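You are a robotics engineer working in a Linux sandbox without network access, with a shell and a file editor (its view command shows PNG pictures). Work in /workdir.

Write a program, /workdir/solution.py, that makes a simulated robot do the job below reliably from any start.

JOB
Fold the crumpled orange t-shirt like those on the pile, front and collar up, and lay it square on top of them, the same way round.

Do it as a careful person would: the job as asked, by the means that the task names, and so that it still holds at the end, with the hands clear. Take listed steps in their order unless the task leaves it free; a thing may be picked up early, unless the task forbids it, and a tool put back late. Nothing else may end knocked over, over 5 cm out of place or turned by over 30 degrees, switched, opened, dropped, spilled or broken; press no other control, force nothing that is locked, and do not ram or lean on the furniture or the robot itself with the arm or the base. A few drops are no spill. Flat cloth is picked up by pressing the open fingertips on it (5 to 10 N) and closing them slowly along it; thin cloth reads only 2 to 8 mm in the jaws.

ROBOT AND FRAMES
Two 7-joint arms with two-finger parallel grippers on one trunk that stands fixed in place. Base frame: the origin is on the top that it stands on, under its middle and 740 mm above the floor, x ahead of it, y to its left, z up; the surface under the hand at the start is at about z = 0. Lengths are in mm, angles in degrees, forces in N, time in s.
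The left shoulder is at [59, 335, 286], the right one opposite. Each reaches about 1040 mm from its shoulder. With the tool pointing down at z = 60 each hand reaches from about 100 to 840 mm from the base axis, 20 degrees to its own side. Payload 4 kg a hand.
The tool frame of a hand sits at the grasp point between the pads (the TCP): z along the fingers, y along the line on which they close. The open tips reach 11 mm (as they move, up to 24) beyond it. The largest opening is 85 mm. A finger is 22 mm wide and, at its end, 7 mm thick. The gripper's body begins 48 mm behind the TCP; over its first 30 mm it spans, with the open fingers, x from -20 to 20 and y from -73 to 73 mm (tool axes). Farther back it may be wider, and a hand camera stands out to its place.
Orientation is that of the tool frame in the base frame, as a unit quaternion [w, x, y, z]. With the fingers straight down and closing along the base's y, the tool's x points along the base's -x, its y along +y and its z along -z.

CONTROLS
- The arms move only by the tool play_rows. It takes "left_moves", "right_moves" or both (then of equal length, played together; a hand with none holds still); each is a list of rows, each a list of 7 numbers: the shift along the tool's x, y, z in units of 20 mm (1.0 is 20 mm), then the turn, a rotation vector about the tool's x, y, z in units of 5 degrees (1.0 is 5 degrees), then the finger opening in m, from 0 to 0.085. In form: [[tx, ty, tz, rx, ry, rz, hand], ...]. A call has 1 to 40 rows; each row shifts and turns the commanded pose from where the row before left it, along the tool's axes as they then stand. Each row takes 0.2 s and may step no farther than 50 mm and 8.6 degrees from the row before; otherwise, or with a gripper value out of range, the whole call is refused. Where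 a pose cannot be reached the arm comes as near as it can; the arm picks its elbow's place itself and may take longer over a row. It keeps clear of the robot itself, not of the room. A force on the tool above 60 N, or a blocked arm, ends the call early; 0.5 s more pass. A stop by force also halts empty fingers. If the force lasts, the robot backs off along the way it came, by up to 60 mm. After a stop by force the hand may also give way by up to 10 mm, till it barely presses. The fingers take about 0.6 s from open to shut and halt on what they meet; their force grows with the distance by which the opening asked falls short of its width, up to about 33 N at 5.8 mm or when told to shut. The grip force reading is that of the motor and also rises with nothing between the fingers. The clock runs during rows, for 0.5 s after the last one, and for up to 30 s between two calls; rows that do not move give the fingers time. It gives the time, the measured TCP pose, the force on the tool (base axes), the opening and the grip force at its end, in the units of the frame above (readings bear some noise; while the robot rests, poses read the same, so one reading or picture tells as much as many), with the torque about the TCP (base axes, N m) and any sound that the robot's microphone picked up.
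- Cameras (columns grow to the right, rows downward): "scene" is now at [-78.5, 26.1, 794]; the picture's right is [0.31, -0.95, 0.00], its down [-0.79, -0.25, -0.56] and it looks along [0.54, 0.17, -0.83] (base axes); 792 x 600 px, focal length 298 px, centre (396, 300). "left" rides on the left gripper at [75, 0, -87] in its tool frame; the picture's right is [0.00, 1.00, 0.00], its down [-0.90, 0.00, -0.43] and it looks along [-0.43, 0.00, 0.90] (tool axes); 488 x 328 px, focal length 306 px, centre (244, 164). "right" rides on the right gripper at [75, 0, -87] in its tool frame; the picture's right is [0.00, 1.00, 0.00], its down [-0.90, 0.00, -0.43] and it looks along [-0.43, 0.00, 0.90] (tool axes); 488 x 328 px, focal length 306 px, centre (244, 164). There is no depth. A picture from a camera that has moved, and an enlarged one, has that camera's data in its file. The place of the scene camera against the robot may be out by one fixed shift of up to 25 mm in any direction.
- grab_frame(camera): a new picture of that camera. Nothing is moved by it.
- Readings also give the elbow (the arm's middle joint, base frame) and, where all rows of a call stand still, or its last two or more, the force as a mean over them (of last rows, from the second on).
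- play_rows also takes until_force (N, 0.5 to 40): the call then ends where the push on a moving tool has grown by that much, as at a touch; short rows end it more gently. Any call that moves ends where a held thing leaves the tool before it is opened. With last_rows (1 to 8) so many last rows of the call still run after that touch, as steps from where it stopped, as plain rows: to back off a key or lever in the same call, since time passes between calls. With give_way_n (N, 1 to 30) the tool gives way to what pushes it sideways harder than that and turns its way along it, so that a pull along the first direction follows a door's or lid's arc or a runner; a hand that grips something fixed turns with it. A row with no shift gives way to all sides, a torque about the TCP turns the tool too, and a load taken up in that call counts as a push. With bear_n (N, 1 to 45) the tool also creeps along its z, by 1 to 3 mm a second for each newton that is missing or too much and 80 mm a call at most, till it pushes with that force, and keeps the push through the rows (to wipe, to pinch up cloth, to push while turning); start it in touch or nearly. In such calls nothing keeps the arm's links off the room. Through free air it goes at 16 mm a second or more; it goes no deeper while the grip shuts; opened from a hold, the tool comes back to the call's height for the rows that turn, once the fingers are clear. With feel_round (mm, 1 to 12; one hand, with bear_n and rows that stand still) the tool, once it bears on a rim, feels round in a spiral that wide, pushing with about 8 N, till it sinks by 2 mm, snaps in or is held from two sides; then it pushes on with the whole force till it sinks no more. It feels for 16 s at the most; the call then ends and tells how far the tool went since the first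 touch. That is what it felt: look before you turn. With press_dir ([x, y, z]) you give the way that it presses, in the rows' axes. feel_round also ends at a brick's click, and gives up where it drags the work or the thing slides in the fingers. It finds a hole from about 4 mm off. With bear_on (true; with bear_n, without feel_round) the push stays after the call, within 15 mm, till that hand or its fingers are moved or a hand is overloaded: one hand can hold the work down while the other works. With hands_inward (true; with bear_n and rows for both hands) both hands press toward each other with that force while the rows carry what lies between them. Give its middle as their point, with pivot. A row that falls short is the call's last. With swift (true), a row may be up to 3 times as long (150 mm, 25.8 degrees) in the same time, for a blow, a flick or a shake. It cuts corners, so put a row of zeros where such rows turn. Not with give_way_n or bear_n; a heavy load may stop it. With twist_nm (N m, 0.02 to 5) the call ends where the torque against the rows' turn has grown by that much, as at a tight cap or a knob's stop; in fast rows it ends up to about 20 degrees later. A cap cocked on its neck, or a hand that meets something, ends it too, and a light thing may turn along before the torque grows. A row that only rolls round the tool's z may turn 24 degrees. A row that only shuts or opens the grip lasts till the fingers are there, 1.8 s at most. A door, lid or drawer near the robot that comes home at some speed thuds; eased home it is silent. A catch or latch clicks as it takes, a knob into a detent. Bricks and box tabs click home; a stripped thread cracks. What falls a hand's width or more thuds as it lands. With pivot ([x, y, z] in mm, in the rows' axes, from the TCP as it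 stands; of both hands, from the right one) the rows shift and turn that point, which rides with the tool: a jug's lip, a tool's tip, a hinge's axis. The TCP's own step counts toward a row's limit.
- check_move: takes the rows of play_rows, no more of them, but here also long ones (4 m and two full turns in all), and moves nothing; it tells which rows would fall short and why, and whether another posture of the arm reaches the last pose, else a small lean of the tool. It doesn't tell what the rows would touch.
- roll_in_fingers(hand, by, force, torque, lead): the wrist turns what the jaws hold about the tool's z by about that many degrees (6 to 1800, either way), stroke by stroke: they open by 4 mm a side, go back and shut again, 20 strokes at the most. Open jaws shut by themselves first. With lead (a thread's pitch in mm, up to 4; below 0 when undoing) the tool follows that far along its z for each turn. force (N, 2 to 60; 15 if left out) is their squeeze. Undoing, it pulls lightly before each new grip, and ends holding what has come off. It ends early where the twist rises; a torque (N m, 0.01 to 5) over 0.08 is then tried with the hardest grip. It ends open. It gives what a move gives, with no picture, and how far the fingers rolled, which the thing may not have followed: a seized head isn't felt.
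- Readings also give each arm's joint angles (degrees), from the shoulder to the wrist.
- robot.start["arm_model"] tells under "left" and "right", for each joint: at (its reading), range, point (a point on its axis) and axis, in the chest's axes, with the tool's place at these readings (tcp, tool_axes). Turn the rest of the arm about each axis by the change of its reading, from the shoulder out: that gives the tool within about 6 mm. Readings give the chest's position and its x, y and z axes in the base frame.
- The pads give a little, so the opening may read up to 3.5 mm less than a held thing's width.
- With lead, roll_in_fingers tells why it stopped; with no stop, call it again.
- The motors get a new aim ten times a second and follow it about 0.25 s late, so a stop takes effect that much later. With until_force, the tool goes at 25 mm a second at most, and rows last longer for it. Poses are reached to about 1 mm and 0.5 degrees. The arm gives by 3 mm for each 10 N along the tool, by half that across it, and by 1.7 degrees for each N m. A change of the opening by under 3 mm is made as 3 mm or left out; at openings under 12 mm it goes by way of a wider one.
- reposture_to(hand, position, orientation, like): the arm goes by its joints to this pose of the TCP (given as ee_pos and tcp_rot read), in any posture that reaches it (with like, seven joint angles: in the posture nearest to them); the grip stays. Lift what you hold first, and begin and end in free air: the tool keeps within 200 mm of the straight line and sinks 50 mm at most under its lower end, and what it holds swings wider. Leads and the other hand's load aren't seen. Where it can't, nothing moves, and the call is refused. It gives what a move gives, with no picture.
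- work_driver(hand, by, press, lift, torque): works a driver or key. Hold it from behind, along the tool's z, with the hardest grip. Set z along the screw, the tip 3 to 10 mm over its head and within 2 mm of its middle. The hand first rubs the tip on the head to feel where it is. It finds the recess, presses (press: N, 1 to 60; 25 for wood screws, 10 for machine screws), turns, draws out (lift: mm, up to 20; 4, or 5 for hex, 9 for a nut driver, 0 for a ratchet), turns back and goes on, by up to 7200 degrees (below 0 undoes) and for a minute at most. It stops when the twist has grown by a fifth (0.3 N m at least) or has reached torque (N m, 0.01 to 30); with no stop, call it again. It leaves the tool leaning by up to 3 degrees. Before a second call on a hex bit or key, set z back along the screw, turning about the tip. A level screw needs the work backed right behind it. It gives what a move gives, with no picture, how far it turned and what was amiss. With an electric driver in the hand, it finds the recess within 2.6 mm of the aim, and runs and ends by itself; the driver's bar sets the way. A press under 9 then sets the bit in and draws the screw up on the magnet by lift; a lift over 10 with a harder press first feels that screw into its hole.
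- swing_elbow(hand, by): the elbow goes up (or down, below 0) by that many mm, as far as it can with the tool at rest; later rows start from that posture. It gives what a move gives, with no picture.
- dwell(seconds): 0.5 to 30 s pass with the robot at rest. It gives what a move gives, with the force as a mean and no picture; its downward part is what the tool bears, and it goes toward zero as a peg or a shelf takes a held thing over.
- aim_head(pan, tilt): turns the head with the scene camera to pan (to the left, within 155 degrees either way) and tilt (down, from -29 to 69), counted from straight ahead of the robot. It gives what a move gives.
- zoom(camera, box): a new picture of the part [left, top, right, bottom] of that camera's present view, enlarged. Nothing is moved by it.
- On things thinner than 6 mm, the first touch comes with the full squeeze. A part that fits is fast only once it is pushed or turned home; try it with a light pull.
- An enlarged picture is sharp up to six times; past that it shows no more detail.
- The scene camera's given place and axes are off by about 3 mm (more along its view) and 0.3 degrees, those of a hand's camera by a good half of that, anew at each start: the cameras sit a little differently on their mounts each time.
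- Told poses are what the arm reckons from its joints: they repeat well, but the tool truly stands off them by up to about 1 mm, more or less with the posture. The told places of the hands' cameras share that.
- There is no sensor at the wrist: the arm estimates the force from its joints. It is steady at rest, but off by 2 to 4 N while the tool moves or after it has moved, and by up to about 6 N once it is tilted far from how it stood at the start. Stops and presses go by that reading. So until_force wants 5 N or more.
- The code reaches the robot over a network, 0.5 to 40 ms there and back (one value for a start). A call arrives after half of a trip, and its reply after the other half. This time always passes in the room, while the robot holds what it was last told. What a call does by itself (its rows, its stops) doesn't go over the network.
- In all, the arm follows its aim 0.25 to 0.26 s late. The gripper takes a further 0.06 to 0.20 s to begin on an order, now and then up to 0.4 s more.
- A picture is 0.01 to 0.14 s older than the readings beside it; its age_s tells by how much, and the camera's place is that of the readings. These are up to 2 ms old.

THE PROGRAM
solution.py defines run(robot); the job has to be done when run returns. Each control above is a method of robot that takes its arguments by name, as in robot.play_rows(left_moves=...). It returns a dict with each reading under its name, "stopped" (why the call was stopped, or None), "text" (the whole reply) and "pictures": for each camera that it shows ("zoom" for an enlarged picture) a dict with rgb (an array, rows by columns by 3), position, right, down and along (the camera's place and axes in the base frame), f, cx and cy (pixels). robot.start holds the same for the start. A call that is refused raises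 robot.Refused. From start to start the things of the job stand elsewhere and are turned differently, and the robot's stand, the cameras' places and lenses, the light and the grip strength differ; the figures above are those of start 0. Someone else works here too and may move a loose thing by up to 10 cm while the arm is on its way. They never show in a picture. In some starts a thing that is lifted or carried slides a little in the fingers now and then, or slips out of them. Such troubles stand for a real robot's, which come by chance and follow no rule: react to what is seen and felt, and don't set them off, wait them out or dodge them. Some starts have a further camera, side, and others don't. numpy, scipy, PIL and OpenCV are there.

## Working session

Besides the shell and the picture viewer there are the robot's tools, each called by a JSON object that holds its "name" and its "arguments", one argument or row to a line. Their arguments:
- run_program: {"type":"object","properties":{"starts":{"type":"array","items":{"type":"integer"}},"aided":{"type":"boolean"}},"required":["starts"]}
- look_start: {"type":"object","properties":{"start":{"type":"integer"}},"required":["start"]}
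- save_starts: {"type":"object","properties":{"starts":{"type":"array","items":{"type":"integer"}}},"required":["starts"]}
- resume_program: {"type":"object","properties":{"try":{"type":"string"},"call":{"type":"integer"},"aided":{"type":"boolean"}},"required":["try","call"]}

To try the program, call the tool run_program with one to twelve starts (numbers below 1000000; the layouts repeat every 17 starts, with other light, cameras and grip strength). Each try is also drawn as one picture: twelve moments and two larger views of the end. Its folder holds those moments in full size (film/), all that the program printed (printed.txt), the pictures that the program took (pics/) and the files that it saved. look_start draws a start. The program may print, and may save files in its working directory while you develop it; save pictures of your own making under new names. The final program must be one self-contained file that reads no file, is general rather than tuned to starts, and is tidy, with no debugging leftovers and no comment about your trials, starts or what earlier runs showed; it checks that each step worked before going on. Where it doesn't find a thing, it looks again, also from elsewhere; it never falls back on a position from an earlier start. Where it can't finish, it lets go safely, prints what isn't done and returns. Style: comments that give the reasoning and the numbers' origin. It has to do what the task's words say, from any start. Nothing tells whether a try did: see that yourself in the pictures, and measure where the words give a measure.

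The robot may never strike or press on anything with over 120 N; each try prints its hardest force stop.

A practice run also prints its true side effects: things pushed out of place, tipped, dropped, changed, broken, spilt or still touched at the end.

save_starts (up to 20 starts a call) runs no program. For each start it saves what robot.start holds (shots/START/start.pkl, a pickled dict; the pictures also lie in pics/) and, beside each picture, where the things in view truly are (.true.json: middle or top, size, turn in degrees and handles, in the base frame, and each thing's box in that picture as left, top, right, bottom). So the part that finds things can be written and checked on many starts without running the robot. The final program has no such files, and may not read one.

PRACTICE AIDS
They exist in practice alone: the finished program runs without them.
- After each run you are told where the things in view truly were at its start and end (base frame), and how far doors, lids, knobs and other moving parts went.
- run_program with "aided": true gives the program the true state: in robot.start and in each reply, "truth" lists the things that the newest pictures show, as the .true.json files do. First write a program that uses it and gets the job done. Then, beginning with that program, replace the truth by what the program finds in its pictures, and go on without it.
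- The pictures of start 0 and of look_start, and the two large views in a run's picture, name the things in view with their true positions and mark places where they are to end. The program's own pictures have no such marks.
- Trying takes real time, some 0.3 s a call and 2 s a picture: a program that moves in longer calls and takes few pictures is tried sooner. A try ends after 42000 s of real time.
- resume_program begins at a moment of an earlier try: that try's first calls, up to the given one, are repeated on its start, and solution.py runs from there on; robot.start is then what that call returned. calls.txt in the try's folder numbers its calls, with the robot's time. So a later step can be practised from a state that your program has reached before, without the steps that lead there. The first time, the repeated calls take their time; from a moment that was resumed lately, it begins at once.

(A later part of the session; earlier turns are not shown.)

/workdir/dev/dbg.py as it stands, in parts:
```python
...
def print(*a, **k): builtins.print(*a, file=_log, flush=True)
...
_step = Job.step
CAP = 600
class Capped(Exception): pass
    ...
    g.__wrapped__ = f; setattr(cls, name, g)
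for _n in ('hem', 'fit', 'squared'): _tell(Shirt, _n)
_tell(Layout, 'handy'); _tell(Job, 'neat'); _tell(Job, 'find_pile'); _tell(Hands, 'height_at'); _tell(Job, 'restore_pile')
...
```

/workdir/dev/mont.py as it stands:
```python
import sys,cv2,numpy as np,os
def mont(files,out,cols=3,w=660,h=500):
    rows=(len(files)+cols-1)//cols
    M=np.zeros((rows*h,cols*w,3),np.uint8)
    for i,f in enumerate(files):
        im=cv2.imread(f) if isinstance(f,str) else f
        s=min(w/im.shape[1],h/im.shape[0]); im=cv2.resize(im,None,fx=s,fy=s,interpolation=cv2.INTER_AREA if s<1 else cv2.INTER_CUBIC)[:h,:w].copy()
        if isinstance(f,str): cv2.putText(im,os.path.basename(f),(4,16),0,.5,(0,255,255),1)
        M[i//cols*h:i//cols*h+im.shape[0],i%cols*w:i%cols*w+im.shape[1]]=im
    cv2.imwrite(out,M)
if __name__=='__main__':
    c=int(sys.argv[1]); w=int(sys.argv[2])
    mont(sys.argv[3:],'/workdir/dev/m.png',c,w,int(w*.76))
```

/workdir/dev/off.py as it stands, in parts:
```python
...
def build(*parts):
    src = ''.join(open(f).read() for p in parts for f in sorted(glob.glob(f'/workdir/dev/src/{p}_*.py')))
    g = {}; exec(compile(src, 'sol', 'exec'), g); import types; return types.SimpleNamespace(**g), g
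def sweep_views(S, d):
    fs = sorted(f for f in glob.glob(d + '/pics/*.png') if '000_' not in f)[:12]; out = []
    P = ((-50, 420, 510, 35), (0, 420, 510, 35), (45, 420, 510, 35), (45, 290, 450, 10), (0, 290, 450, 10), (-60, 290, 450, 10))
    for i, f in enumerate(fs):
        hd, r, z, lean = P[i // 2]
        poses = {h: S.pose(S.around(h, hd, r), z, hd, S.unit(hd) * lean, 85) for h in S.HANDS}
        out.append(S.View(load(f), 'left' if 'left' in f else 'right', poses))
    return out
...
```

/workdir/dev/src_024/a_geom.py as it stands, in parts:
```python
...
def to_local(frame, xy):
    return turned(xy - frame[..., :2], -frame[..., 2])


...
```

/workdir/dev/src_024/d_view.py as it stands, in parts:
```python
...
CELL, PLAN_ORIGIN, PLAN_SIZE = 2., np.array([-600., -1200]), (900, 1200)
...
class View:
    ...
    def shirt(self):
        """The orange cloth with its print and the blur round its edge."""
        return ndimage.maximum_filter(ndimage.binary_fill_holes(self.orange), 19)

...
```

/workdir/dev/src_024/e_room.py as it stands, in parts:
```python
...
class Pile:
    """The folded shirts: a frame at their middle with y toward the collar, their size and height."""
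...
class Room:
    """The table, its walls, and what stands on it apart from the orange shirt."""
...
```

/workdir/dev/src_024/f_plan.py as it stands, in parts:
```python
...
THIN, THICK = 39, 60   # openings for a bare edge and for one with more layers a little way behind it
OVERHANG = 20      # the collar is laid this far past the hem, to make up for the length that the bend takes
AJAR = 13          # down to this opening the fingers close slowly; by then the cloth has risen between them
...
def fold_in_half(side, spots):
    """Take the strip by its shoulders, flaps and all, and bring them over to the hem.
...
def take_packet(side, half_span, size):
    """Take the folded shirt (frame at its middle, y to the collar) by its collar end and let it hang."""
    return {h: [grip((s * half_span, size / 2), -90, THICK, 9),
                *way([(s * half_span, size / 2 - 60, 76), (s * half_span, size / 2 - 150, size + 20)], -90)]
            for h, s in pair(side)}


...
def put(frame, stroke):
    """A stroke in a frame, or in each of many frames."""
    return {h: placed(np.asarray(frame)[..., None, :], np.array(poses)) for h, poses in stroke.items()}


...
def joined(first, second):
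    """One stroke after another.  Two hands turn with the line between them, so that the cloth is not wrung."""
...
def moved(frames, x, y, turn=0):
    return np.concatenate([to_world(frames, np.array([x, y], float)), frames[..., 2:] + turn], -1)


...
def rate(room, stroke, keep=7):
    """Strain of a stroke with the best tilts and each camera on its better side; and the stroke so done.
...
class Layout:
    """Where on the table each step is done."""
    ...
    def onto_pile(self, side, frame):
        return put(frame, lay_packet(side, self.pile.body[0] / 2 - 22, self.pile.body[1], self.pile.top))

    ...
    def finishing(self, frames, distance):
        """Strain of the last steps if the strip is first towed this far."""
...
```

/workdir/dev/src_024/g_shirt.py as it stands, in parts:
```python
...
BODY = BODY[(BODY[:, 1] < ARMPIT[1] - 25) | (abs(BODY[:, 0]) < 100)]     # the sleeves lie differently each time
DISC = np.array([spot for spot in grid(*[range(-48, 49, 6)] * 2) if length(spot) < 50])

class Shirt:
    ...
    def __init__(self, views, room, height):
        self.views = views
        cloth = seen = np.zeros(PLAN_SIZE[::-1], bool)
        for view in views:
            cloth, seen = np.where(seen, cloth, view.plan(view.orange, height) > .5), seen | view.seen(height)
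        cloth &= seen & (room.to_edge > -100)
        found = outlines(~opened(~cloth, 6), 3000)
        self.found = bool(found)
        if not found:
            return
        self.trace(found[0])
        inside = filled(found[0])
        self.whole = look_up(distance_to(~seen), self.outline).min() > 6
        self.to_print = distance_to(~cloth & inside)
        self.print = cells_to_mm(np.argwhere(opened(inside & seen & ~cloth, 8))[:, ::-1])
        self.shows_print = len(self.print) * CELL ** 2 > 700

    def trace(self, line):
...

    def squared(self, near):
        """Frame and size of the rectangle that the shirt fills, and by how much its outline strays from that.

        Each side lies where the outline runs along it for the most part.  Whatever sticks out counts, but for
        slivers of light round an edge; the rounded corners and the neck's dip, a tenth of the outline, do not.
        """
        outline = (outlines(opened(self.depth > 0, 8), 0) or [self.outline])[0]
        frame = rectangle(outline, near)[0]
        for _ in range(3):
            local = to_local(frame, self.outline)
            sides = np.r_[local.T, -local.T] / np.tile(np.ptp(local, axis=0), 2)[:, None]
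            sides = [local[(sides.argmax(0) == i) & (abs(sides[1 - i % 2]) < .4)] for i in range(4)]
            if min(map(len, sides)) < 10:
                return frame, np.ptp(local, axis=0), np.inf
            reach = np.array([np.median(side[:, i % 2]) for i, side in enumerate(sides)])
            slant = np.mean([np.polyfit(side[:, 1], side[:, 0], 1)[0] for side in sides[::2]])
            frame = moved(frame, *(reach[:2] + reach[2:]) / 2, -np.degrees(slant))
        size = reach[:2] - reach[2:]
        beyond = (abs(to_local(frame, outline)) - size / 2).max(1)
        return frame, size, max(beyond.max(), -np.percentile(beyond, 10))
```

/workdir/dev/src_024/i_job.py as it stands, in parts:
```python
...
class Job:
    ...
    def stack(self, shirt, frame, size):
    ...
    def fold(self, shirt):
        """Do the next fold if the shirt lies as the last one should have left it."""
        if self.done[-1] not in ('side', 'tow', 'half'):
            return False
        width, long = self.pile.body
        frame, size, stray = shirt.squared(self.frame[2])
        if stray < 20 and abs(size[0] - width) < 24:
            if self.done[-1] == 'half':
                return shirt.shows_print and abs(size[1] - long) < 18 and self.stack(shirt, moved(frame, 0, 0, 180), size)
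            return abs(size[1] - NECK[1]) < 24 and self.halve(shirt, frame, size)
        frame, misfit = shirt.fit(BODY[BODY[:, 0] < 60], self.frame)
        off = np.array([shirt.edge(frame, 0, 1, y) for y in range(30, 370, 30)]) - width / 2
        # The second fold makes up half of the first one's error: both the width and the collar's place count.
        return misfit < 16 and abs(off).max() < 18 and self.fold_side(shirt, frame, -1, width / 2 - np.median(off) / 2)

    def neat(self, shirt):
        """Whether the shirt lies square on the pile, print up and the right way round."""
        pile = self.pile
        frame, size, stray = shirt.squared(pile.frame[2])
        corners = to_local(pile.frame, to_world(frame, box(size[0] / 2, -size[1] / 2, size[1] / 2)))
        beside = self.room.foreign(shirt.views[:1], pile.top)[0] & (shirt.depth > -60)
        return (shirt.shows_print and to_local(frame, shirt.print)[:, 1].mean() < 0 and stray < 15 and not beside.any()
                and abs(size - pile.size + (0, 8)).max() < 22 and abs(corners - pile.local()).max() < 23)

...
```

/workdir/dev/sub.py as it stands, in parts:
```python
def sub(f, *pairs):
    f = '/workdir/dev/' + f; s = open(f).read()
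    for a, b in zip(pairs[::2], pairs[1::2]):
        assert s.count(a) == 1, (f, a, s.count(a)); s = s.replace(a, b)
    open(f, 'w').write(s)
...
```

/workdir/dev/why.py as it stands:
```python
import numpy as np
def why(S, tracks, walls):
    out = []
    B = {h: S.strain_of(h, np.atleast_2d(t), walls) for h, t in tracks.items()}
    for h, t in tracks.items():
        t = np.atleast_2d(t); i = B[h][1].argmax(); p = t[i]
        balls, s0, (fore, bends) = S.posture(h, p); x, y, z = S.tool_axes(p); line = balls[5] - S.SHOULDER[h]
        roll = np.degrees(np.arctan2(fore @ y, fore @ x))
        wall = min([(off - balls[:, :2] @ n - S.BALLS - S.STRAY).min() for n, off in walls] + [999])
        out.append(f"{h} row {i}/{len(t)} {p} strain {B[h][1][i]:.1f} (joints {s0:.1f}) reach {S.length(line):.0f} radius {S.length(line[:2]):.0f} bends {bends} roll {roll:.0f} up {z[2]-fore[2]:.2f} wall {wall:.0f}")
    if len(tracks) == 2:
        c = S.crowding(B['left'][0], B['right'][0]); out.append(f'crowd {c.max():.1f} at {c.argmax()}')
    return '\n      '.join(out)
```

View /workdir/dev/m.png

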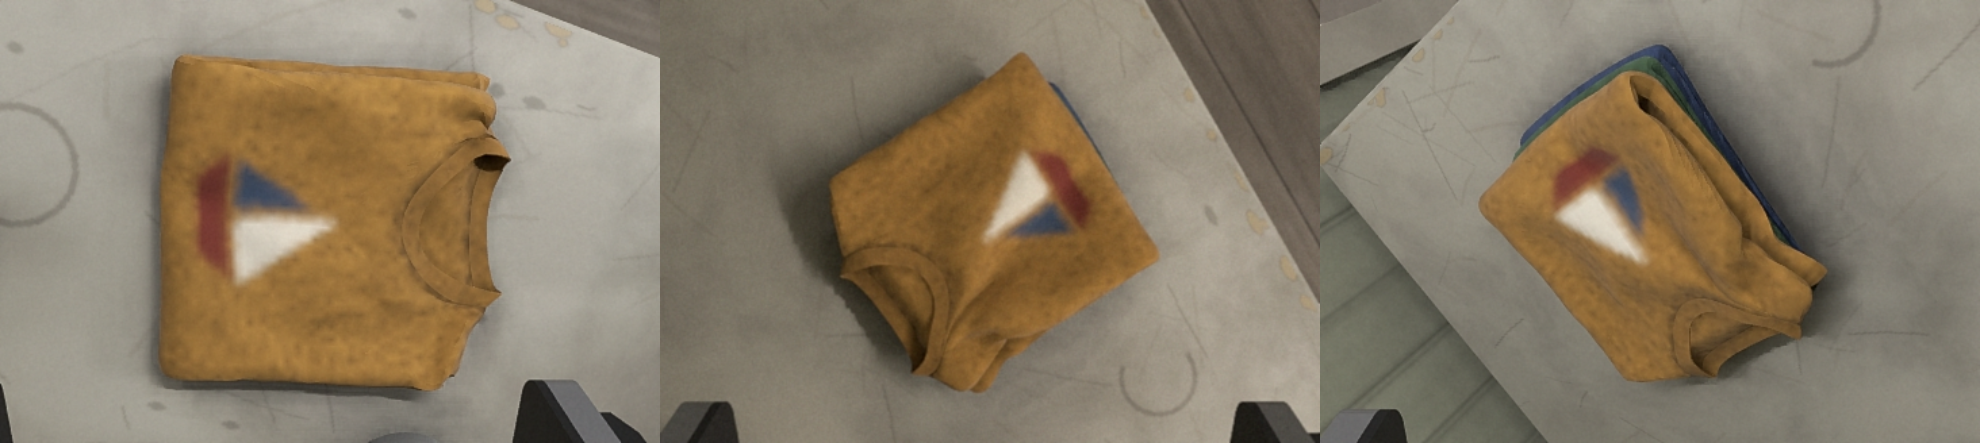

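View /workdir/runs/024_start0/film.png

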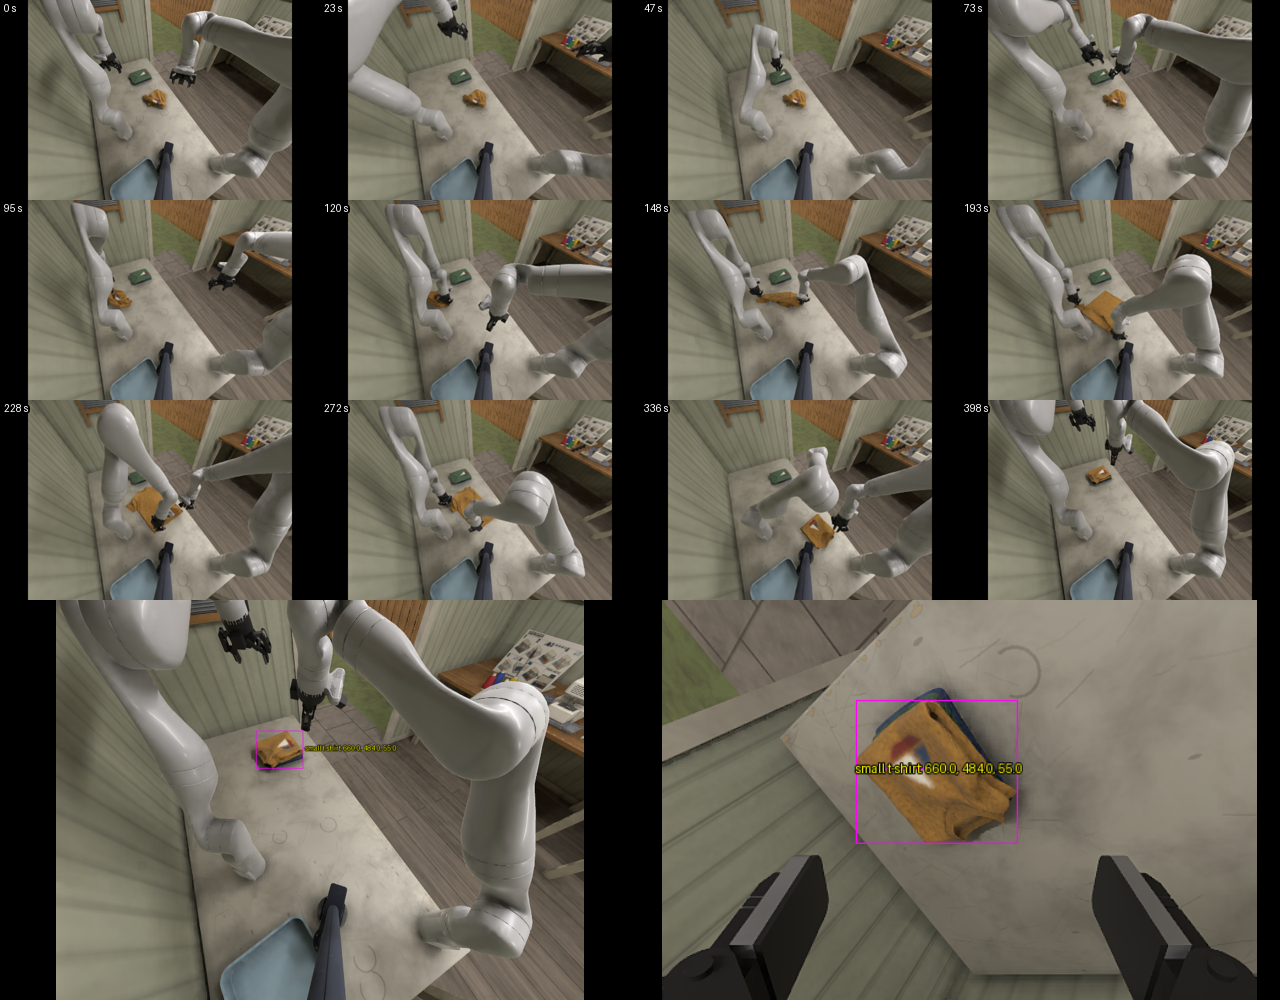

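```bash
cd /workdir/dev; cat sub.py; python3 - <<'E'
from sub import *
sub('src/f_plan.py', "OVERHANG = 20      # the collar is laid this far past the hem, to make up for the length that the bend takes",
 "OVERHANG = 28      # the collar is laid this far past the hem: on the pile the front half is the longer one")
sub('src/g_shirt.py', "DISC = np.array(", "PRINT = 2750       # the area of the picture on its chest\nDISC = np.array(",
 "        self.shows_print = len(self.print) * CELL ** 2 > 700\n", "        self.shows_print = len(self.print) * CELL ** 2 > PRINT / 4\n",
 "    def squared(self, near):", '''    def faces_up(self, frame):
        """Whether all the print shows on this frame's middle line, toward -y: a twist or a loose flap hides some."""
        if len(self.print) * CELL ** 2 < .8 * PRINT:
            return False
        x, y = to_local(frame, self.print).mean(0)
        return abs(x) < 18 and y < -18

    def squared(self, near):''')
sub('src/i_job.py', "                return shirt.shows_print and abs(size[1] - long) < 18 and self.stack(shirt, moved(frame, 0, 0, 180), size)",
 "                frame = moved(frame, 0, 0, 180)\n                return shirt.faces_up(frame) and abs(size[1] - long) < 18 and self.stack(shirt, frame, size)",
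 "        return (shirt.shows_print and to_local(frame, shirt.print)[:, 1].mean() < 0 and stray < 15 and not beside.any()",
 "        return (shirt.faces_up(frame) and stray < 15 and not beside.any()")
E
sed -i 's/^CAP = 600/CAP = 680/' dbg.py; sed -i "s/for _n in ('hem', 'fit', 'squared')/for _n in ('hem', 'fit', 'squared', 'faces_up')/" dbg.py; ./build.sh; cat t8all.sh; (time ./t8all.sh) 2>&1 | tail -30
```

```text
def sub(f, *pairs):
    f = '/workdir/dev/' + f; s = open(f).read()
    for a, b in zip(pairs[::2], pairs[1::2]):
        assert s.count(a) == 1, (f, a, s.count(a)); s = s.replace(a, b)
    open(f, 'w').write(s)
def cut(f, a, b, new):
    f = '/workdir/dev/' + f; s = open(f).read(); assert s.count(a) == 1, (f, a, s.count(a))
    i = s.index(a); j = s.index(b, i + 1) if b else len(s); open(f, 'w').write(s[:i] + new + s[j:])
1797 solution.py
(for a in "0 u" "2 u" "9 u" "14"; do python3 t8.py $a > /tmp/t8_${a% *}.txt 2>&1 & done; wait); for k in 0 2 9 14; do echo "## $k"; sed 's/np.float64//g; s/array//g' /tmp/t8_$k.txt | cut -c1-260; done
{'frame': ([619., 448.,  46.]), 'size': ([198., 235.]), 'top': (35.0), 'body': ([194., 223.])} {'shift': ([0., 0.]), 'side': 1, 'flat': ([210., -16., 326.]), 'drags': {'left': ([266., 530., 204.]), 'right': ([154., -16., 306.])}, 'spread': ([175., 299., 240.])
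   look [0.1, 1.5, 0.0, 0.0, 0.0]  wall 100(sweep) arm 176(look_at) lim 15(approachr6) err 0 repost 6
heap True rating 0.4 plans [0.0, 0.3, 0.2] t 49.5 -> 68.2 cpu 0.3  wall 152(release) arm 146(approach) lim 13(carryl6) err 0 repost 0
   look [0.0]  wall 164(look_at) arm 105(look_at) lim 25(look_atl4) err 0 repost 0
tip True rating 0.4 plans [0.0, 0.7, 0.2] t 71.3 -> 86.4 cpu 0.2  wall 152(release) arm 117(approach) lim 13(carryl6) err 0 repost 0
   look [0.0]  wall 168(look_at) arm 108(look_at) lim 26(look_atl4) err 0 repost 0
spread True rating 0.6 plans [0.0, 0.0, 0.4] t 88.5 -> 104.8 cpu 0.5  wall 153(pinch) arm 131(approach) lim 11(releasel4) err 0 repost 0
   look [0.0]  wall 129(look_at) arm 124(look_at) lim 19(look_atl4) err 0 repost 1
spread True rating 0.8 plans [0.0, 0.1, 0.2] t 110.3 -> 128.3 cpu 0.5  wall 134(approach) arm 127(release) lim 8(pinchl4) err 0 repost 0
   look [0.2]  wall 120(look_at) arm 120(look_at) lim 21(look_atl4) err 0 repost 1
hem False rating 110.0 plans [] t 133.8 -> 133.8 cpu 0.0 
   look [] 
hem False rating 110.0 plans [] t 133.8 -> 133.8 cpu 0.0 
   look [] 
hem True rating 2.5 plans [0.0, 1.8, 1.5] t 133.8 -> 154.3 cpu 0.4  wall 126(approach) arm 74(lead) lim 9(leadl4) err 0 repost 1
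   look [1.0]  wall 192(look_at) arm 105(look_at) lim 16(look_atl6) err 0 repost 2
side True rating 0.1 plans [0.0, 0.1] t 164.9 -> 181.2 cpu 0.3  wall 209(approach) arm 136(approach) lim 18(approachl6) err 0 repost 1
   look [0.0]  wall 185(look_at) arm 203(look_at) lim 22(look_atl6) err 0 repost 0
side True rating 2.5 plans [0.2, 1.2] t 183.7 -> 200.0 cpu 0.3  wall 179(pinch) arm 138(approach) lim 7(leadl4) err 0 repost 1
   look [0.0]  wall 203(look_at) arm 128(look_at) lim 16(look_atl6) err 0 repost 0
tow True rating 3.4 plans [38.8, 1.6, 1.1] t 202.5 -> 216.1 cpu 0.3  wall 189(approach) arm 72(pinch) lim 12(pinchl4) err 0 repost 1
   look [84.2, 0.5]  wall 194(look_at) arm 62(look_at) lim 15(look_atl6) err 0 repost 1
half True rating 5.1 plans [3.9, 0.6] t 222.2 -> 238.2 cpu 0.3  wall 193(lead) arm 37(approach) lim 0(releasel7) err 0 repost 1
   look [44.8, 0.9, 0.0]  wall 192(look_at) arm 45(look_at) lim 0(look_atl7) err 0 repost 4
stack True rating 5.2 plans [49.4, 3.3, 0.3, 0.4, 0.7] t 257.7 -> 278.0 cpu 0.5  wall 138(lead) arm 65(pinch) lim 4(pinchr4) err 0 repost 0
end 283.7 18.917414989 [619. 448.  46.]  wall 167(look_at) arm 103(look_at) lim 13(look_atl6) err 0 repost 1

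real	0m48.587s
user	1m30.215s
sys	0m5.126s
```

```bash
cd /workdir/dev; for k in 0 2 9; do echo "## $k"; grep -vE "look \[" /tmp/t8_$k.txt | sed 's/np.float64//g; s/array//g' | cut -c1-200; done; nproc
```

```text
## 0
{'frame': ([656., 484.,  46.]), 'size': ([199., 235.]), 'top': (35.0), 'body': ([195., 223.])} {'shift': ([0., 0.]), 'side': 1, 'flat': ([245.,  40., 326.]), 'drags': {'left': ([336., 565., 194.]), 'r
heap True rating 0.4 plans [0.0, 0.4, 0.2] t 49.7 -> 68.6 cpu 0.3  wall 178(approach) arm 176(approach) lim 14(carryl6) err 0 repost 0
tip True rating 0.4 plans [0.0, 0.6, 0.2] t 74.7 -> 95.5 cpu 0.3  wall 170(release) arm 121(approach) lim 13(carryl6) err 0 repost 1
spread True rating 0.5 plans [0.0, 0.0, 0.4] t 97.6 -> 113.5 cpu 0.5  wall 120(release) arm 153(approach) lim 9(releasel4) err 0 repost 0
spread True rating 1.0 plans [0.0, 0.1, 0.4] t 119.0 -> 140.0 cpu 0.5  wall 80(approach) arm 181(approach) lim 6(pinchl4) err 0 repost 1
hem False rating 113.6 plans [] t 142.5 -> 142.5 cpu 0.0 
hem False rating 113.6 plans [] t 142.5 -> 142.5 cpu 0.0 
hem True rating 1.9 plans [0.0, 0.5, 0.9] t 142.5 -> 162.8 cpu 0.4  wall 104(approach) arm 81(lead) lim 9(leadl4) err 0 repost 1
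hem True rating 2.6 plans [1.4, 0.5, 0.9] t 169.3 -> 196.7 cpu 0.5  wall 190(carry) arm 55(carry) lim 8(leadl4) err 0 repost 1
side True rating 0.0 plans [0.0, 0.0] t 209.2 -> 228.7 cpu 0.3  wall 191(approach) arm 214(approach) lim 20(approachl6) err 0 repost 2
side True rating 0.9 plans [0.0, 0.3] t 231.0 -> 246.9 cpu 0.3  wall 176(approach) arm 113(approach) lim 12(leadl4) err 0 repost 1
tow True rating 4.5 plans [37.4, 0.4, 1.2] t 249.2 -> 266.2 cpu 0.3  wall 189(approach) arm 82(pinch) lim 10(pinchl4) err 0 repost 2
half True rating 5.1 plans [2.6, 0.7] t 272.3 -> 285.3 cpu 0.3  wall 193(lead) arm 36(approach) lim 1(releaser4) err 0 repost 0
stack True rating 13.8 plans [33.3, 3.4, 0.8, 0.3, 0.2] t 302.0 -> 326.6 cpu 0.5  wall 184(approach) arm 65(pinch) lim 3(pinchr4) err 0 repost 1
end 336.3 22.192808575 [655. 484.  46.]  wall 207(look_at) arm 112(look_at) lim 31(look_atl7) err 0 repost 2
## 2
{'frame': ([ 131., -553.,  -89.]), 'size': ([200., 236.]), 'top': (33.903175909353635), 'body': ([196., 224.])} {'shift': ([  0., 120.]), 'side': -1, 'flat': ([420.,  96., 166.]), 'drags': {'left': ([
heap True rating 0.5 plans [0.0, 1.1, 0.2] t 40.2 -> 59.9 cpu 0.3  wall 140(release) arm 161(approach) lim 10(pinchr4) err 0 repost 0
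tip True rating 0.1 plans [0.6, 0.1, 0.0] t 66.0 -> 87.9 cpu 0.3  wall 114(approach) arm 267(carry) lim 13(carryr6) err 0 repost 2
spread True rating 2.5 plans [0.0, 0.6, 1.7] t 91.0 -> 106.7 cpu 0.5  wall 73(carry) arm 227(release) lim 4(releaser4) err 0 repost 0
spread True rating 2.9 plans [0.2, 0.8, 1.6] t 109.4 -> 128.2 cpu 0.5  wall 65(stretch) arm 188(carry) lim 6(releaser4) err 0 repost 0
hem True rating 2.0 plans [0.1, 1.3, 0.8] t 134.1 -> 151.2 cpu 0.4  wall 46(release) arm 58(carry) lim 15(releasel4) err 0 repost 0
hem True rating 2.3 plans [3.9, 2.1, 0.9] t 157.1 -> 185.3 cpu 0.5  wall 50(release) arm 54(approach) lim 12(carryr6) err 0 repost 2
side True rating 3.1 plans [0.2, 1.8] t 191.2 -> 206.2 cpu 0.3  wall 75(approach) arm 94(approach) lim 6(pinchr4) err 0 repost 1
side True rating 0.2 plans [0.4, 0.2] t 214.2 -> 230.3 cpu 0.4  wall 38(pinch) arm 227(approach) lim 13(releaser4) err 0 repost 1
half True rating 0.6 plans [1.6, 0.0] t 232.6 -> 247.8 cpu 0.3  wall 81(release) arm 40(pinch) lim 20(pinchr4) err 0 repost 1
push [  0. 120.] [0.1, 0.3, 0.1] 265.1  wall 70(look_at) arm 54(look_at) lim 12(pushr4) err 0 repost 1
stack True rating 2.7 plans [3.5, 0.1, 0.2, 0.3] t 267.0 -> 294.6 cpu 0.5  wall 53(pinch) arm 45(stretch) lim 19(pinchl4) err 0 repost 2
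push [   0. -126.] [0.0, 0.0, 0.0] 312.7  wall 158(approach) arm 124(look_at) lim 16(pushr4) err 0 repost 2
end 314.8 26.754344154 [ 123. -555.  -89.]  wall 240(look_at) arm 156(look_at) lim 17(look_atr6) err 0 repost 0
## 9
{'frame': ([  80., -502.,  -89.]), 'size': ([202., 238.]), 'top': (31.62854065925677), 'body': ([198., 226.])} {'shift': ([  0., 200.]), 'side': -1, 'flat': ([364., 145., 170.]), 'drags': {'left': ([4
heap True rating 0.6 plans [0.4, 1.0, 0.7] t 46.7 -> 71.3 cpu 0.3  wall 85(approach) arm 128(approach) lim 13(carryr6) err 0 repost 1
tip True rating 0.2 plans [0.1, 1.0, 0.1] t 80.2 -> 98.9 cpu 0.2  wall 121(approach) arm 259(carry) lim 11(carryr6) err 0 repost 1
spread True rating 5.0 plans [0.0, 7.2, 7.2, 7.2, 154.2, -0.0] t 104.8 -> 125.7 cpu 0.5  wall 47(lead) arm 77(release) lim 9(carryl6) err 0 repost 1
spread True rating 14.4 plans [26.2, 7.1, 69.2, 7.1, 7.1, 42.0, 11.9, 7.1, 195.6, 7.8, 8.2, 7.8, 176.2, 0.4] t 136.5 -> 158.4 cpu 0.9  wall 31(stretch) arm 46(approach) lim 5(stretchl6) err 0 repost 0
hem True rating 3.1 plans [0.1, 3.0, 1.6] t 164.3 -> 185.0 cpu 0.4  wall 53(release) arm 52(carry) lim 7(releasel4) err 0 repost 1
hem True rating 3.2 plans [2.8, 3.3, 1.6] t 187.7 -> 214.1 cpu 0.5  wall 53(release) arm 43(approach) lim 7(releasel4) err 0 repost 1
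side True rating 3.8 plans [0.4, 2.8] t 216.8 -> 228.2 cpu 0.3  wall 112(approach) arm 56(approach) lim 6(pinchl4) err 0 repost 0
side True rating 0.3 plans [0.5, 0.0] t 233.5 -> 249.6 cpu 0.3  wall 37(pinch) arm 138(approach) lim 19(releaser4) err 0 repost 1
half True rating 0.8 plans [5.8, 5.8, 5.8, 5.8, 5.8, 45.1, 5.8, 5.8, 5.8, 0.1] t 251.9 -> 267.5 cpu 0.5  wall 84(release) arm 22(approach) lim 15(releasel4) err 0 repost 1
push [  0. 200.] [0.0, 0.5, 0.1] 289.4  wall 83(look_at) arm 55(look_at) lim 10(pushr4) err 0 repost 1
stack True rating 4.4 plans [5.6, 5.6, 53.8, 5.6, 5.6, 35.0, 60.7, 111.3, 101.1, -0.5, 0.2, 0.1] t 291.7 -> 315.5 cpu 0.8  wall 52(approach) arm 59(pinch) lim 11(pinchl4) err 0 repost 1
push [  -0. -205.] [0.0, 0.0, 0.0] 331.0  wall 77(push) arm 98(approach) lim 10(pushr4) err 0 repost 1
end 338.1 27.231206092 [  74. -505.  -89.]  wall 62(look_at) arm 106(look_at) lim 12(look_atr6) err 0 repost 0
2
```

```bash
cd /workdir/dev; cat t8.py | head -60; cat load.py | head -30; cat off.py | head -40
```

```text
"""whole program on a kinematic robot with scripted silhouettes"""
from off import *
from fake import Fake
import time, inspect, os
from why import why
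S, g = build('[a-i]'); np.set_printoptions(precision=0, suppress=True, linewidth=250)
k = int(sys.argv[1]); faceup = len(sys.argv) > 2
fr = {0: (655, 484, 46), 14: (619, 448, 46), 2: (129, -555, -89), 9: (79, -505, -89)}[k]
V = sweep_views(S, f'keep/{k}'); R = S.Room(V)
W = dict(pile=np.array(fr, float), shirt=S.Shirt(V, R, 20).outline, pr=None, z=4)
PR = np.array([(-35, -90), (35, -90), (0, -10)], float)
def hook(pic):
    im = np.full((328, 488, 3), (150, 140, 125), 'u1')
    rays = S.at(np.moveaxis(np.indices((328, 488))[::-1], 0, -1) - (243.5, 163.5), 306) @ np.array([pic['right'], pic['down'], pic['along']])
    def draw(poly, z, c):
        xy = pic['position'][:2] - rays[..., :2] * (pic['position'][2] - z) / np.minimum(rays[..., 2:], -1)
        im[S.look_up(S.filled(poly), xy)] = c
    if k in (2, 9): draw(max(R.outlines, key=S.area), 20, (110, 130, 145))
    draw(S.to_world(W['pile'], S.box(92, -110, 110)), 38, (50, 90, 50)); draw(S.to_world(W['pile'], PR), 42, (200, 200, 200))
    draw(W['shirt'], W['z'], (170, 110, 40))
    if W['pr'] is not None: draw(W['pr'], W['z'], (200, 200, 200))
    return im
robot = Fake(k, R.walls); robot.hook = hook
sweep = S.Hands.sweep
def sw(self): sweep(self); return V
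S.Hands.sweep = sw
FULL = np.r_[S.HALF_OUTLINE, S.HALF_OUTLINE[-2:0:-1] * (-1, 1)]
do = S.Job.do; rate = g['rate']; plan = S.Arms.plan; worst = []
def pl(self, *a, **kw):
    r = plan(self, *a, **kw); worst.append(round(float(r[1]), 1))
    if r[1] > float(os.environ.get('WHY', 999)) and (len(worst) < 2 or abs(worst[-2] - worst[-1]) > 1): print('   WHY', inspect.stack()[2].function, worst[-1], why(S, {h: r[0].get(h, self.pose[h]) for h in S.HANDS}, self.walls))
    return r
S.Arms.plan = pl
def notes():
    N = robot.notes; out = ''
    if N:
        for i, n in ((1, 'wall'), (2, 'arm'), (3, 'lim')): m = min(N, key=lambda x: x[i]); out += f' {n} {m[i]:.0f}({m[0]}{m[4] if i == 3 else ""})'
        out += f' err {max(n[5] for n in N):.0f} repost {robot.repost}'
    N.clear(); robot.repost = 0; return out
def pf(job, name, shirt, options, shape, *a, **kw):
    global faceup
    L = job.layout; t = robot.r['t']; c = time.process_time(); print('   look', worst, notes()); worst.clear()
    rs = [rate(job.room, o)[0] for o, _ in options]
    ok = do(job, name, shirt, options, shape, *a, **kw)
    print(name, ok, 'rating', round(min(rs), 1), 'plans', worst, 't', t, '->', robot.r['t'], 'cpu', round(time.process_time() - c, 1), notes()); worst.clear()
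    if not ok: return ok
    W['pr'] = None
    if name in ('heap', 'tip'):
        n = 290 if name == 'heap' else 470
        W['shirt'] = S.to_world(job.frame, np.array([(0, -20), (70, 120), (80, n - 70), (-50, n), (-80, n - 150), (-50, 80)]))
    elif name == 'spread':
        W['shirt'] = S.to_world(L.spread, np.array([(-205, -15), (0, 50), (205, -15), (110, 220), (135, 250), (110, 330), (10, 290), (-170, 130)] if kw['span'] == 380 else [(-235, -10), (235, -10), (230, 60), (160, 70), (160, 325), (-160, 320), (-160, 70), (-230, 60)]))
    elif name in ('hem', 'turn'):
        st = options[0][0]; new = L.flat
        if name == 'turn':
            hh = min(S.HANDS, key=lambda h: S.to_local(W['f'], st[h][0][:2])[1]); new = S.sideways(L.spread, np.sign(S.to_local(L.spread, st[hh][-1][:2])[0]))
        if 'f' in W and S.to_local(W['f'], st['left'][0][:2])[0] * S.to_local(new, st['left'][-1][:2])[0] < 0: faceup = not faceup
        W['shirt'] = S.to_world(new, FULL); W['f'] = new
        if faceup: W['pr'] = S.to_world(new, PR + (0, 330))
    elif name == 'side':
import json,cv2,numpy as np
def load(f):
    p={k:(np.array(v) if isinstance(v,list) else v) for k,v in json.load(open(f[:-4]+'.json')).items()}
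    p['rgb']=cv2.imread(f)[...,::-1].copy(); return p
import sys, glob, json, numpy as np, cv2, re, importlib
sys.path.insert(0, '/workdir/dev')
from load import load
from mont import mont
def build(*parts):
    src = ''.join(open(f).read() for p in parts for f in sorted(glob.glob(f'/workdir/dev/src/{p}_*.py')))
    g = {}; exec(compile(src, 'sol', 'exec'), g); import types; return types.SimpleNamespace(**g), g
def sweep_views(S, d):
    fs = sorted(f for f in glob.glob(d + '/pics/*.png') if '000_' not in f)[:12]; out = []
    P = ((-50, 420, 510, 35), (0, 420, 510, 35), (45, 420, 510, 35), (45, 290, 450, 10), (0, 290, 450, 10), (-60, 290, 450, 10))
    for i, f in enumerate(fs):
        hd, r, z, lean = P[i // 2]
        poses = {h: S.pose(S.around(h, hd, r), z, hd, S.unit(hd) * lean, 85) for h in S.HANDS}
        out.append(S.View(load(f), 'left' if 'left' in f else 'right', poses))
    return out
def show(a):
    "plan -> x up, y left"
    return np.ascontiguousarray(np.swapaxes(a, 0, 1)[::-1, ::-1])
```

```bash
cd /workdir/dev; cat > t15.py <<'E'
from off import *
S, g = build('[a-i]'); np.set_printoptions(precision=1, suppress=True, linewidth=250)
for k, fr in ((0, (655, 484, 46)), (14, (619, 448, 46))):
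    R = S.Room(sweep_views(S, f'keep/{k}')); P = S.Pile(np.array(fr, float), np.array([188., 228]), 42); L = S.Layout(R, P); print(k, L.flat)
    for dx in (0, -15, 15):
      f = S.moved(L.flat, dx, 0)
      for d in range(0, 211, 30):
        half, size = P.body[0] / 2, P.body[1]; t = S.moved(f, 0, -d)
        carry = S.joined(S.put(S.moved(t, 0, size / 2 - S.OVERHANG, 180), S.take_packet(L.side, half - 22, size)), L.onto_pile(L.side, P.frame))
        print(dx, d, 'half', round(S.rate(R, S.put(t, S.fold_in_half(-L.side, {s: (s * (half - 26), 420) for s in (1, -1)})))[0], 1), 'stack', round(S.rate(R, carry)[0], 1), 'all', L.finishing(f, d).round(1))
E
python3 t15.py
```

```text
0 [259.  26. 326.]
0 0 half 380.5 stack 7.5 all 390.0
0 30 half 269.7 stack 7.5 all 286.3
0 60 half 170.9 stack 9.0 all 187.5
0 90 half 84.1 stack 13.0 all 101.2
0 120 half 8.8 stack 13.1 all 26.6
0 150 half 4.5 stack 11.7 all 21.8
0 180 half 4.9 stack 14.5 all 29.5
0 210 half 7.9 stack 26.5 all 50.6
-15 0 half 381.8 stack 8.1 all 394.4
-15 30 half 270.9 stack 8.4 all 287.6
-15 60 half 171.6 stack 10.1 all 188.5
-15 90 half 84.2 stack 13.0 all 102.6
-15 120 half 8.7 stack 13.0 all 28.7
-15 150 half 5.0 stack 12.4 all 25.1
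-15 180 half 5.5 stack 17.3 all 33.9
-15 210 half 12.9 stack 37.6 all 70.3
15 0 half 378.9 stack 6.5 all 387.9
15 30 half 268.3 stack 6.7 all 286.0
15 60 half 169.6 stack 8.2 all 187.0
15 90 half 83.5 stack 12.4 all 100.1
15 120 half 10.2 stack 13.0 all 27.1
15 150 half 4.1 stack 11.3 all 20.3
15 180 half 4.4 stack 13.1 all 26.2
15 210 half 6.1 stack 21.8 all 41.4
14 [259.  19. 326.]
0 0 half 363.7 stack 5.1 all 372.6
0 30 half 249.6 stack 5.0 all 257.6
0 60 half 153.0 stack 5.0 all 160.8
0 90 half 68.4 stack 5.0 all 76.7
0 120 half 6.4 stack 5.1 all 15.2
0 150 half 4.6 stack 6.3 all 15.2
0 180 half 5.0 stack 15.0 all 31.5
0 210 half 7.8 stack 27.5 all 51.1
-15 0 half 363.8 stack 5.1 all 372.5
-15 30 half 250.5 stack 5.1 all 258.6
-15 60 half 154.0 stack 5.0 all 162.3
-15 90 half 68.9 stack 5.0 all 78.3
-15 120 half 6.5 stack 5.2 all 17.3
-15 150 half 4.9 stack 8.2 all 19.9
-15 180 half 6.3 stack 18.7 all 37.4
-15 210 half 13.2 stack 38.8 all 69.4
15 0 half 363.4 stack 5.0 all 375.1
15 30 half 247.9 stack 5.0 all 257.7
15 60 half 151.3 stack 5.0 all 160.5
15 90 half 68.1 stack 5.0 all 75.9
15 120 half 6.3 stack 5.0 all 14.6
15 150 half 4.1 stack 5.1 all 13.3
15 180 half 4.3 stack 9.3 all 22.6
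15 210 half 6.0 stack 22.8 all 42.8
```

{"name": "run_program", "arguments": {
  "starts": [70,77,79,4,12,31,17,20,24,32,18,23],
  "aided": true
}}

```text
start 70: the program ran to its end; ended at 672 s after 317 calls; force stops 0; side effects: none; picture: runs/025_start70/film.png
truly, at the start (base frame, mm): small t-shirt middle [160.0, -136.0, 24.0], its own corners (two of the hem, then the upper outer ends) [[168.0, -70.0, 1.0], [81.0, -137.0, 1.0], [210.0, -177.0, 1.0], [107.0, -122.0, 11.0]], the middle of its top edge [200.0, -129.0, 2.0], 22% lying open
truly, at the end (base frame, mm): small t-shirt middle [115.0, -557.0, 54.0], its own corners (two of the hem, then the upper outer ends) [[192.0, -497.0, 46.0], [223.0, -598.0, 48.0], [148.0, -536.0, 49.0], [85.0, -569.0, 47.0]], the middle of its top edge [228.0, -508.0, 43.0], 32% lying open; folded small t-shirt middle [136.0, -554.0, 31.0], turned -77.0 degrees; folded small t-shirt middle [142.0, -555.0, 10.0], turned -79.0 degrees

start 77: the program ran to its end; ended at 720 s after 312 calls; force stops 0; side effects: fd pile was pushed out of place; picture: runs/025_start77/film.png
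truly, at the start (base frame, mm): small t-shirt middle [139.0, -98.0, 24.0], its own corners (two of the hem, then the upper outer ends) [[134.0, -32.0, 1.0], [62.0, -115.0, 1.0], [197.0, -128.0, 1.0], [85.0, -96.0, 11.0]], the middle of its top edge [177.0, -83.0, 2.0], 22% lying open; folded small t-shirt middle [79.0, -505.0, 31.0], turned -89.0 degrees; folded small t-shirt middle [78.0, -513.0, 10.0], turned -91.0 degrees
truly, at the end (base frame, mm): small t-shirt middle [328.0, -71.0, 5.0], its own corners (two of the hem, then the upper outer ends) [[216.0, 182.0, 14.0], [520.0, 121.0, 15.0], [519.0, -221.0, 6.0], [102.0, -126.0, 10.0]], the middle of its top edge [299.0, -268.0, 2.0], 96% lying open; shallow wash basket middle [408.0, 390.0, 28.0], turned -82.0 degrees

start 79: the program ran to its end; ended at 357 s after 180 calls; force stops 0; side effects: none; picture: runs/025_start79/film.png
truly, at the start (base frame, mm): small t-shirt middle [142.0, -131.0, 24.0], its own corners (two of the hem, then the upper outer ends) [[150.0, -65.0, 1.0], [63.0, -131.0, 1.0], [192.0, -172.0, 1.0], [89.0, -117.0, 11.0]], the middle of its top edge [182.0, -124.0, 2.0], 22% lying open; folded small t-shirt middle [129.0, -555.0, 31.0], turned -89.0 degrees; folded small t-shirt middle [128.0, -563.0, 10.0], turned -91.0 degrees
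truly, at the end (base frame, mm): small t-shirt middle [120.0, -575.0, 54.0], its own corners (two of the hem, then the upper outer ends) [[202.0, -495.0, 47.0], [235.0, -593.0, 53.0], [127.0, -627.0, 50.0], [108.0, -552.0, 54.0]], the middle of its top edge [222.0, -533.0, 44.0], 29% lying open; folded small t-shirt middle [129.0, -558.0, 31.0], turned -76.0 degrees; folded small t-shirt middle [135.0, -559.0, 10.0], turned -78.0 degrees

start 4: the program ran to its end; ended at 693 s after 309 calls; force stops 0; side effects: none; picture: runs/025_start4/film.png
truly, at the start (base frame, mm): small t-shirt middle [411.0, 237.0, 24.0], its own corners (two of the hem, then the upper outer ends) [[374.0, 181.0, 1.0], [482.0, 203.0, 1.0], [384.0, 296.0, 1.0], [452.0, 201.0, 11.0]], the middle of its top edge [372.0, 248.0, 2.0], 22% lying open; folded small t-shirt middle [655.0, 484.0, 31.0], turned 46.0 degrees; folded small t-shirt middle [661.0, 489.0, 10.0], turned 44.0 degrees
truly, at the end (base frame, mm): small t-shirt middle [376.0, 199.0, 11.0], its own corners (two of the hem, then the upper outer ends) [[222.0, 96.0, 4.0], [322.0, -23.0, 2.0], [461.0, 241.0, 6.0], [365.0, 378.0, 13.0]], the middle of its top edge [422.0, 318.0, 2.0], 69% lying open; shallow wash basket middle [-211.0, 83.0, 28.0], turned 53.0 degrees

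start 12: the program ran to its end; ended at 209 s after 132 calls; force stops 0; side effects: fd tee on the floor; picture: runs/025_start12/film.png
truly, at the start (base frame, mm): small t-shirt middle [377.0, 169.0, 24.0], its own corners (two of the hem, then the upper outer ends) [[329.0, 124.0, 1.0], [438.0, 119.0, 1.0], [365.0, 233.0, 1.0], [409.0, 125.0, 11.0]], the middle of its top edge [342.0, 189.0, 2.0], 22% lying open; folded small t-shirt middle [655.0, 484.0, 31.0], turned 46.0 degrees; folded small t-shirt middle [661.0, 489.0, 10.0], turned 44.0 degrees
truly, at the end (base frame, mm):

start 31: the program ran to its end; ended at 421 s after 191 calls; force stops 0; side effects: none; picture: runs/025_start31/film.png
truly, at the start (base frame, mm): small t-shirt middle [336.0, 188.0, 24.0], its own corners (two of the hem, then the upper outer ends) [[310.0, 127.0, 1.0], [412.0, 168.0, 1.0], [298.0, 241.0, 1.0], [383.0, 161.0, 11.0]], the middle of its top edge [295.0, 192.0, 2.0], 22% lying open; folded small t-shirt middle [619.0, 448.0, 31.0], turned 46.0 degrees; folded small t-shirt middle [626.0, 454.0, 10.0], turned 44.0 degrees
truly, at the end (base frame, mm): small t-shirt middle [628.0, 448.0, 55.0], its own corners (two of the hem, then the upper outer ends) [[522.0, 476.0, 51.0], [582.0, 536.0, 50.0], [650.0, 500.0, 51.0], [621.0, 457.0, 52.0]], the middle of its top edge [547.0, 520.0, 43.0], 27% lying open

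start 17: the program ran to its end; ended at 681 s after 300 calls; force stops 0; side effects: none; picture: runs/025_start17/film.png
truly, at the start (base frame, mm): small t-shirt middle [428.0, 217.0, 24.0], its own corners (two of the hem, then the upper outer ends) [[401.0, 156.0, 1.0], [504.0, 195.0, 1.0], [391.0, 270.0, 1.0], [475.0, 189.0, 11.0]], the middle of its top edge [387.0, 221.0, 2.0], 22% lying open; folded small t-shirt middle [655.0, 484.0, 31.0], turned 46.0 degrees; folded small t-shirt middle [661.0, 489.0, 10.0], turned 44.0 degrees
truly, at the end (base frame, mm): small t-shirt middle [373.0, 208.0, 9.0], its own corners (two of the hem, then the upper outer ends) [[301.0, -20.0, 21.0], [221.0, 60.0, 26.0], [392.0, 301.0, 13.0], [466.0, 278.0, 14.0]], the middle of its top edge [474.0, 378.0, 2.0], 52% lying open; folded small t-shirt middle [655.0, 484.0, 31.0], turned 46.0 degrees; folded small t-shirt middle [661.0, 489.0, 10.0], turned 44.0 degrees

start 20: the program ran to its end; ended at 701 s after 317 calls; force stops 0; side effects: none; picture: runs/025_start20/film.png
truly, at the start (base frame, mm): small t-shirt middle [387.0, 250.0, 24.0], its own corners (two of the hem, then the upper outer ends) [[331.0, 215.0, 1.0], [438.0, 190.0, 1.0], [387.0, 316.0, 1.0], [410.0, 201.0, 11.0]], the middle of its top edge [356.0, 277.0, 2.0], 22% lying open; folded small t-shirt middle [655.0, 484.0, 31.0], turned 46.0 degrees; folded small t-shirt middle [661.0, 489.0, 10.0], turned 44.0 degrees
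truly, at the end (base frame, mm): small t-shirt middle [413.0, 326.0, 12.0], its own corners (two of the hem, then the upper outer ends) [[327.0, 287.0, 2.0], [341.0, 570.0, 8.0], [400.0, 251.0, 25.0], [438.0, 209.0, 1.0]], the middle of its top edge [442.0, 166.0, 9.0], 42% lying open; folded small t-shirt middle [655.0, 484.0, 31.0], turned 46.0 degrees; folded small t-shirt middle [661.0, 489.0, 10.0], turned 44.0 degrees

start 24: the program ran to its end; ended at 689 s after 309 calls; force stops 0; side effects: none; picture: runs/025_start24/film.png
truly, at the start (base frame, mm): small t-shirt middle [413.0, 222.0, 24.0], its own corners (two of the hem, then the upper outer ends) [[355.0, 191.0, 1.0], [460.0, 159.0, 1.0], [417.0, 287.0, 1.0], [433.0, 172.0, 11.0]], the middle of its top edge [384.0, 251.0, 2.0], 22% lying open; folded small t-shirt middle [655.0, 484.0, 31.0], turned 46.0 degrees; folded small t-shirt middle [661.0, 489.0, 10.0], turned 44.0 degrees
truly, at the end (base frame, mm): small t-shirt middle [249.0, 237.0, 6.0], its own corners (two of the hem, then the upper outer ends) [[420.0, 52.0, 2.0], [487.0, 313.0, 2.0], [251.0, 477.0, 15.0], [69.0, 88.0, 1.0]], the middle of its top edge [175.0, 233.0, 6.0], 79% lying open; shallow wash basket middle [-211.0, 83.0, 28.0], turned 53.0 degrees; folded small t-shirt middle [655.0, 484.0, 31.0], turned 46.0 degrees

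start 32: the program ran to its end; ended at 689 s after 315 calls; force stops 0; side effects: none; picture: runs/025_start32/film.png
truly, at the start (base frame, mm): small t-shirt middle [416.0, 246.0, 24.0], its own corners (two of the hem, then the upper outer ends) [[379.0, 191.0, 1.0], [487.0, 211.0, 1.0], [390.0, 306.0, 1.0], [457.0, 210.0, 11.0]], the middle of its top edge [377.0, 258.0, 2.0], 22% lying open; folded small t-shirt middle [655.0, 484.0, 31.0], turned 46.0 degrees; folded small t-shirt middle [661.0, 489.0, 10.0], turned 44.0 degrees
truly, at the end (base frame, mm): small t-shirt middle [383.0, 213.0, 4.0], its own corners (two of the hem, then the upper outer ends) [[381.0, -67.0, 10.0], [125.0, 115.0, 5.0], [271.0, 445.0, 8.0], [608.0, 208.0, 29.0]], the middle of its top edge [496.0, 374.0, 3.0], 95% lying open; shallow wash basket middle [-211.0, 83.0, 28.0], turned 53.0 degrees

start 18: the program ran to its end; ended at 694 s after 299 calls; force stops 0; side effects: none; picture: runs/025_start18/film.png
truly, at the start (base frame, mm): small t-shirt middle [384.0, 225.0, 24.0], its own corners (two of the hem, then the upper outer ends) [[365.0, 161.0, 1.0], [462.0, 212.0, 1.0], [341.0, 274.0, 1.0], [434.0, 203.0, 11.0]], the middle of its top edge [343.0, 224.0, 2.0], 22% lying open; folded small t-shirt middle [655.0, 484.0, 31.0], turned 46.0 degrees; folded small t-shirt middle [661.0, 489.0, 10.0], turned 44.0 degrees
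truly, at the end (base frame, mm): small t-shirt middle [276.0, 304.0, 6.0], its own corners (two of the hem, then the upper outer ends) [[129.0, 93.0, 2.0], [325.0, 87.0, 2.0], [436.0, 391.0, 1.0], [342.0, 330.0, 22.0]], the middle of its top edge [234.0, 522.0, 6.0], 70% lying open; shallow wash basket middle [-211.0, 83.0, 28.0], turned 53.0 degrees; folded small t-shirt middle [655.0, 484.0, 31.0], turned 46.0 degrees

start 23: the program ran to its end; ended at 416 s after 187 calls; force stops 0; side effects: none; picture: runs/025_start23/film.png
truly, at the start (base frame, mm): small t-shirt middle [343.0, 235.0, 24.0], its own corners (two of the hem, then the upper outer ends) [[301.0, 184.0, 1.0], [410.0, 194.0, 1.0], [322.0, 297.0, 1.0], [381.0, 196.0, 11.0]], the middle of its top edge [305.0, 251.0, 2.0], 22% lying open; folded small t-shirt middle [655.0, 484.0, 31.0], turned 46.0 degrees; folded small t-shirt middle [661.0, 489.0, 10.0], turned 44.0 degrees
truly, at the end (base frame, mm): small t-shirt middle [662.0, 478.0, 55.0], its own corners (two of the hem, then the upper outer ends) [[548.0, 513.0, 51.0], [618.0, 563.0, 52.0], [745.0, 526.0, 58.0], [655.0, 512.0, 56.0]], the middle of its top edge [598.0, 565.0, 43.0], 27% lying open
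```

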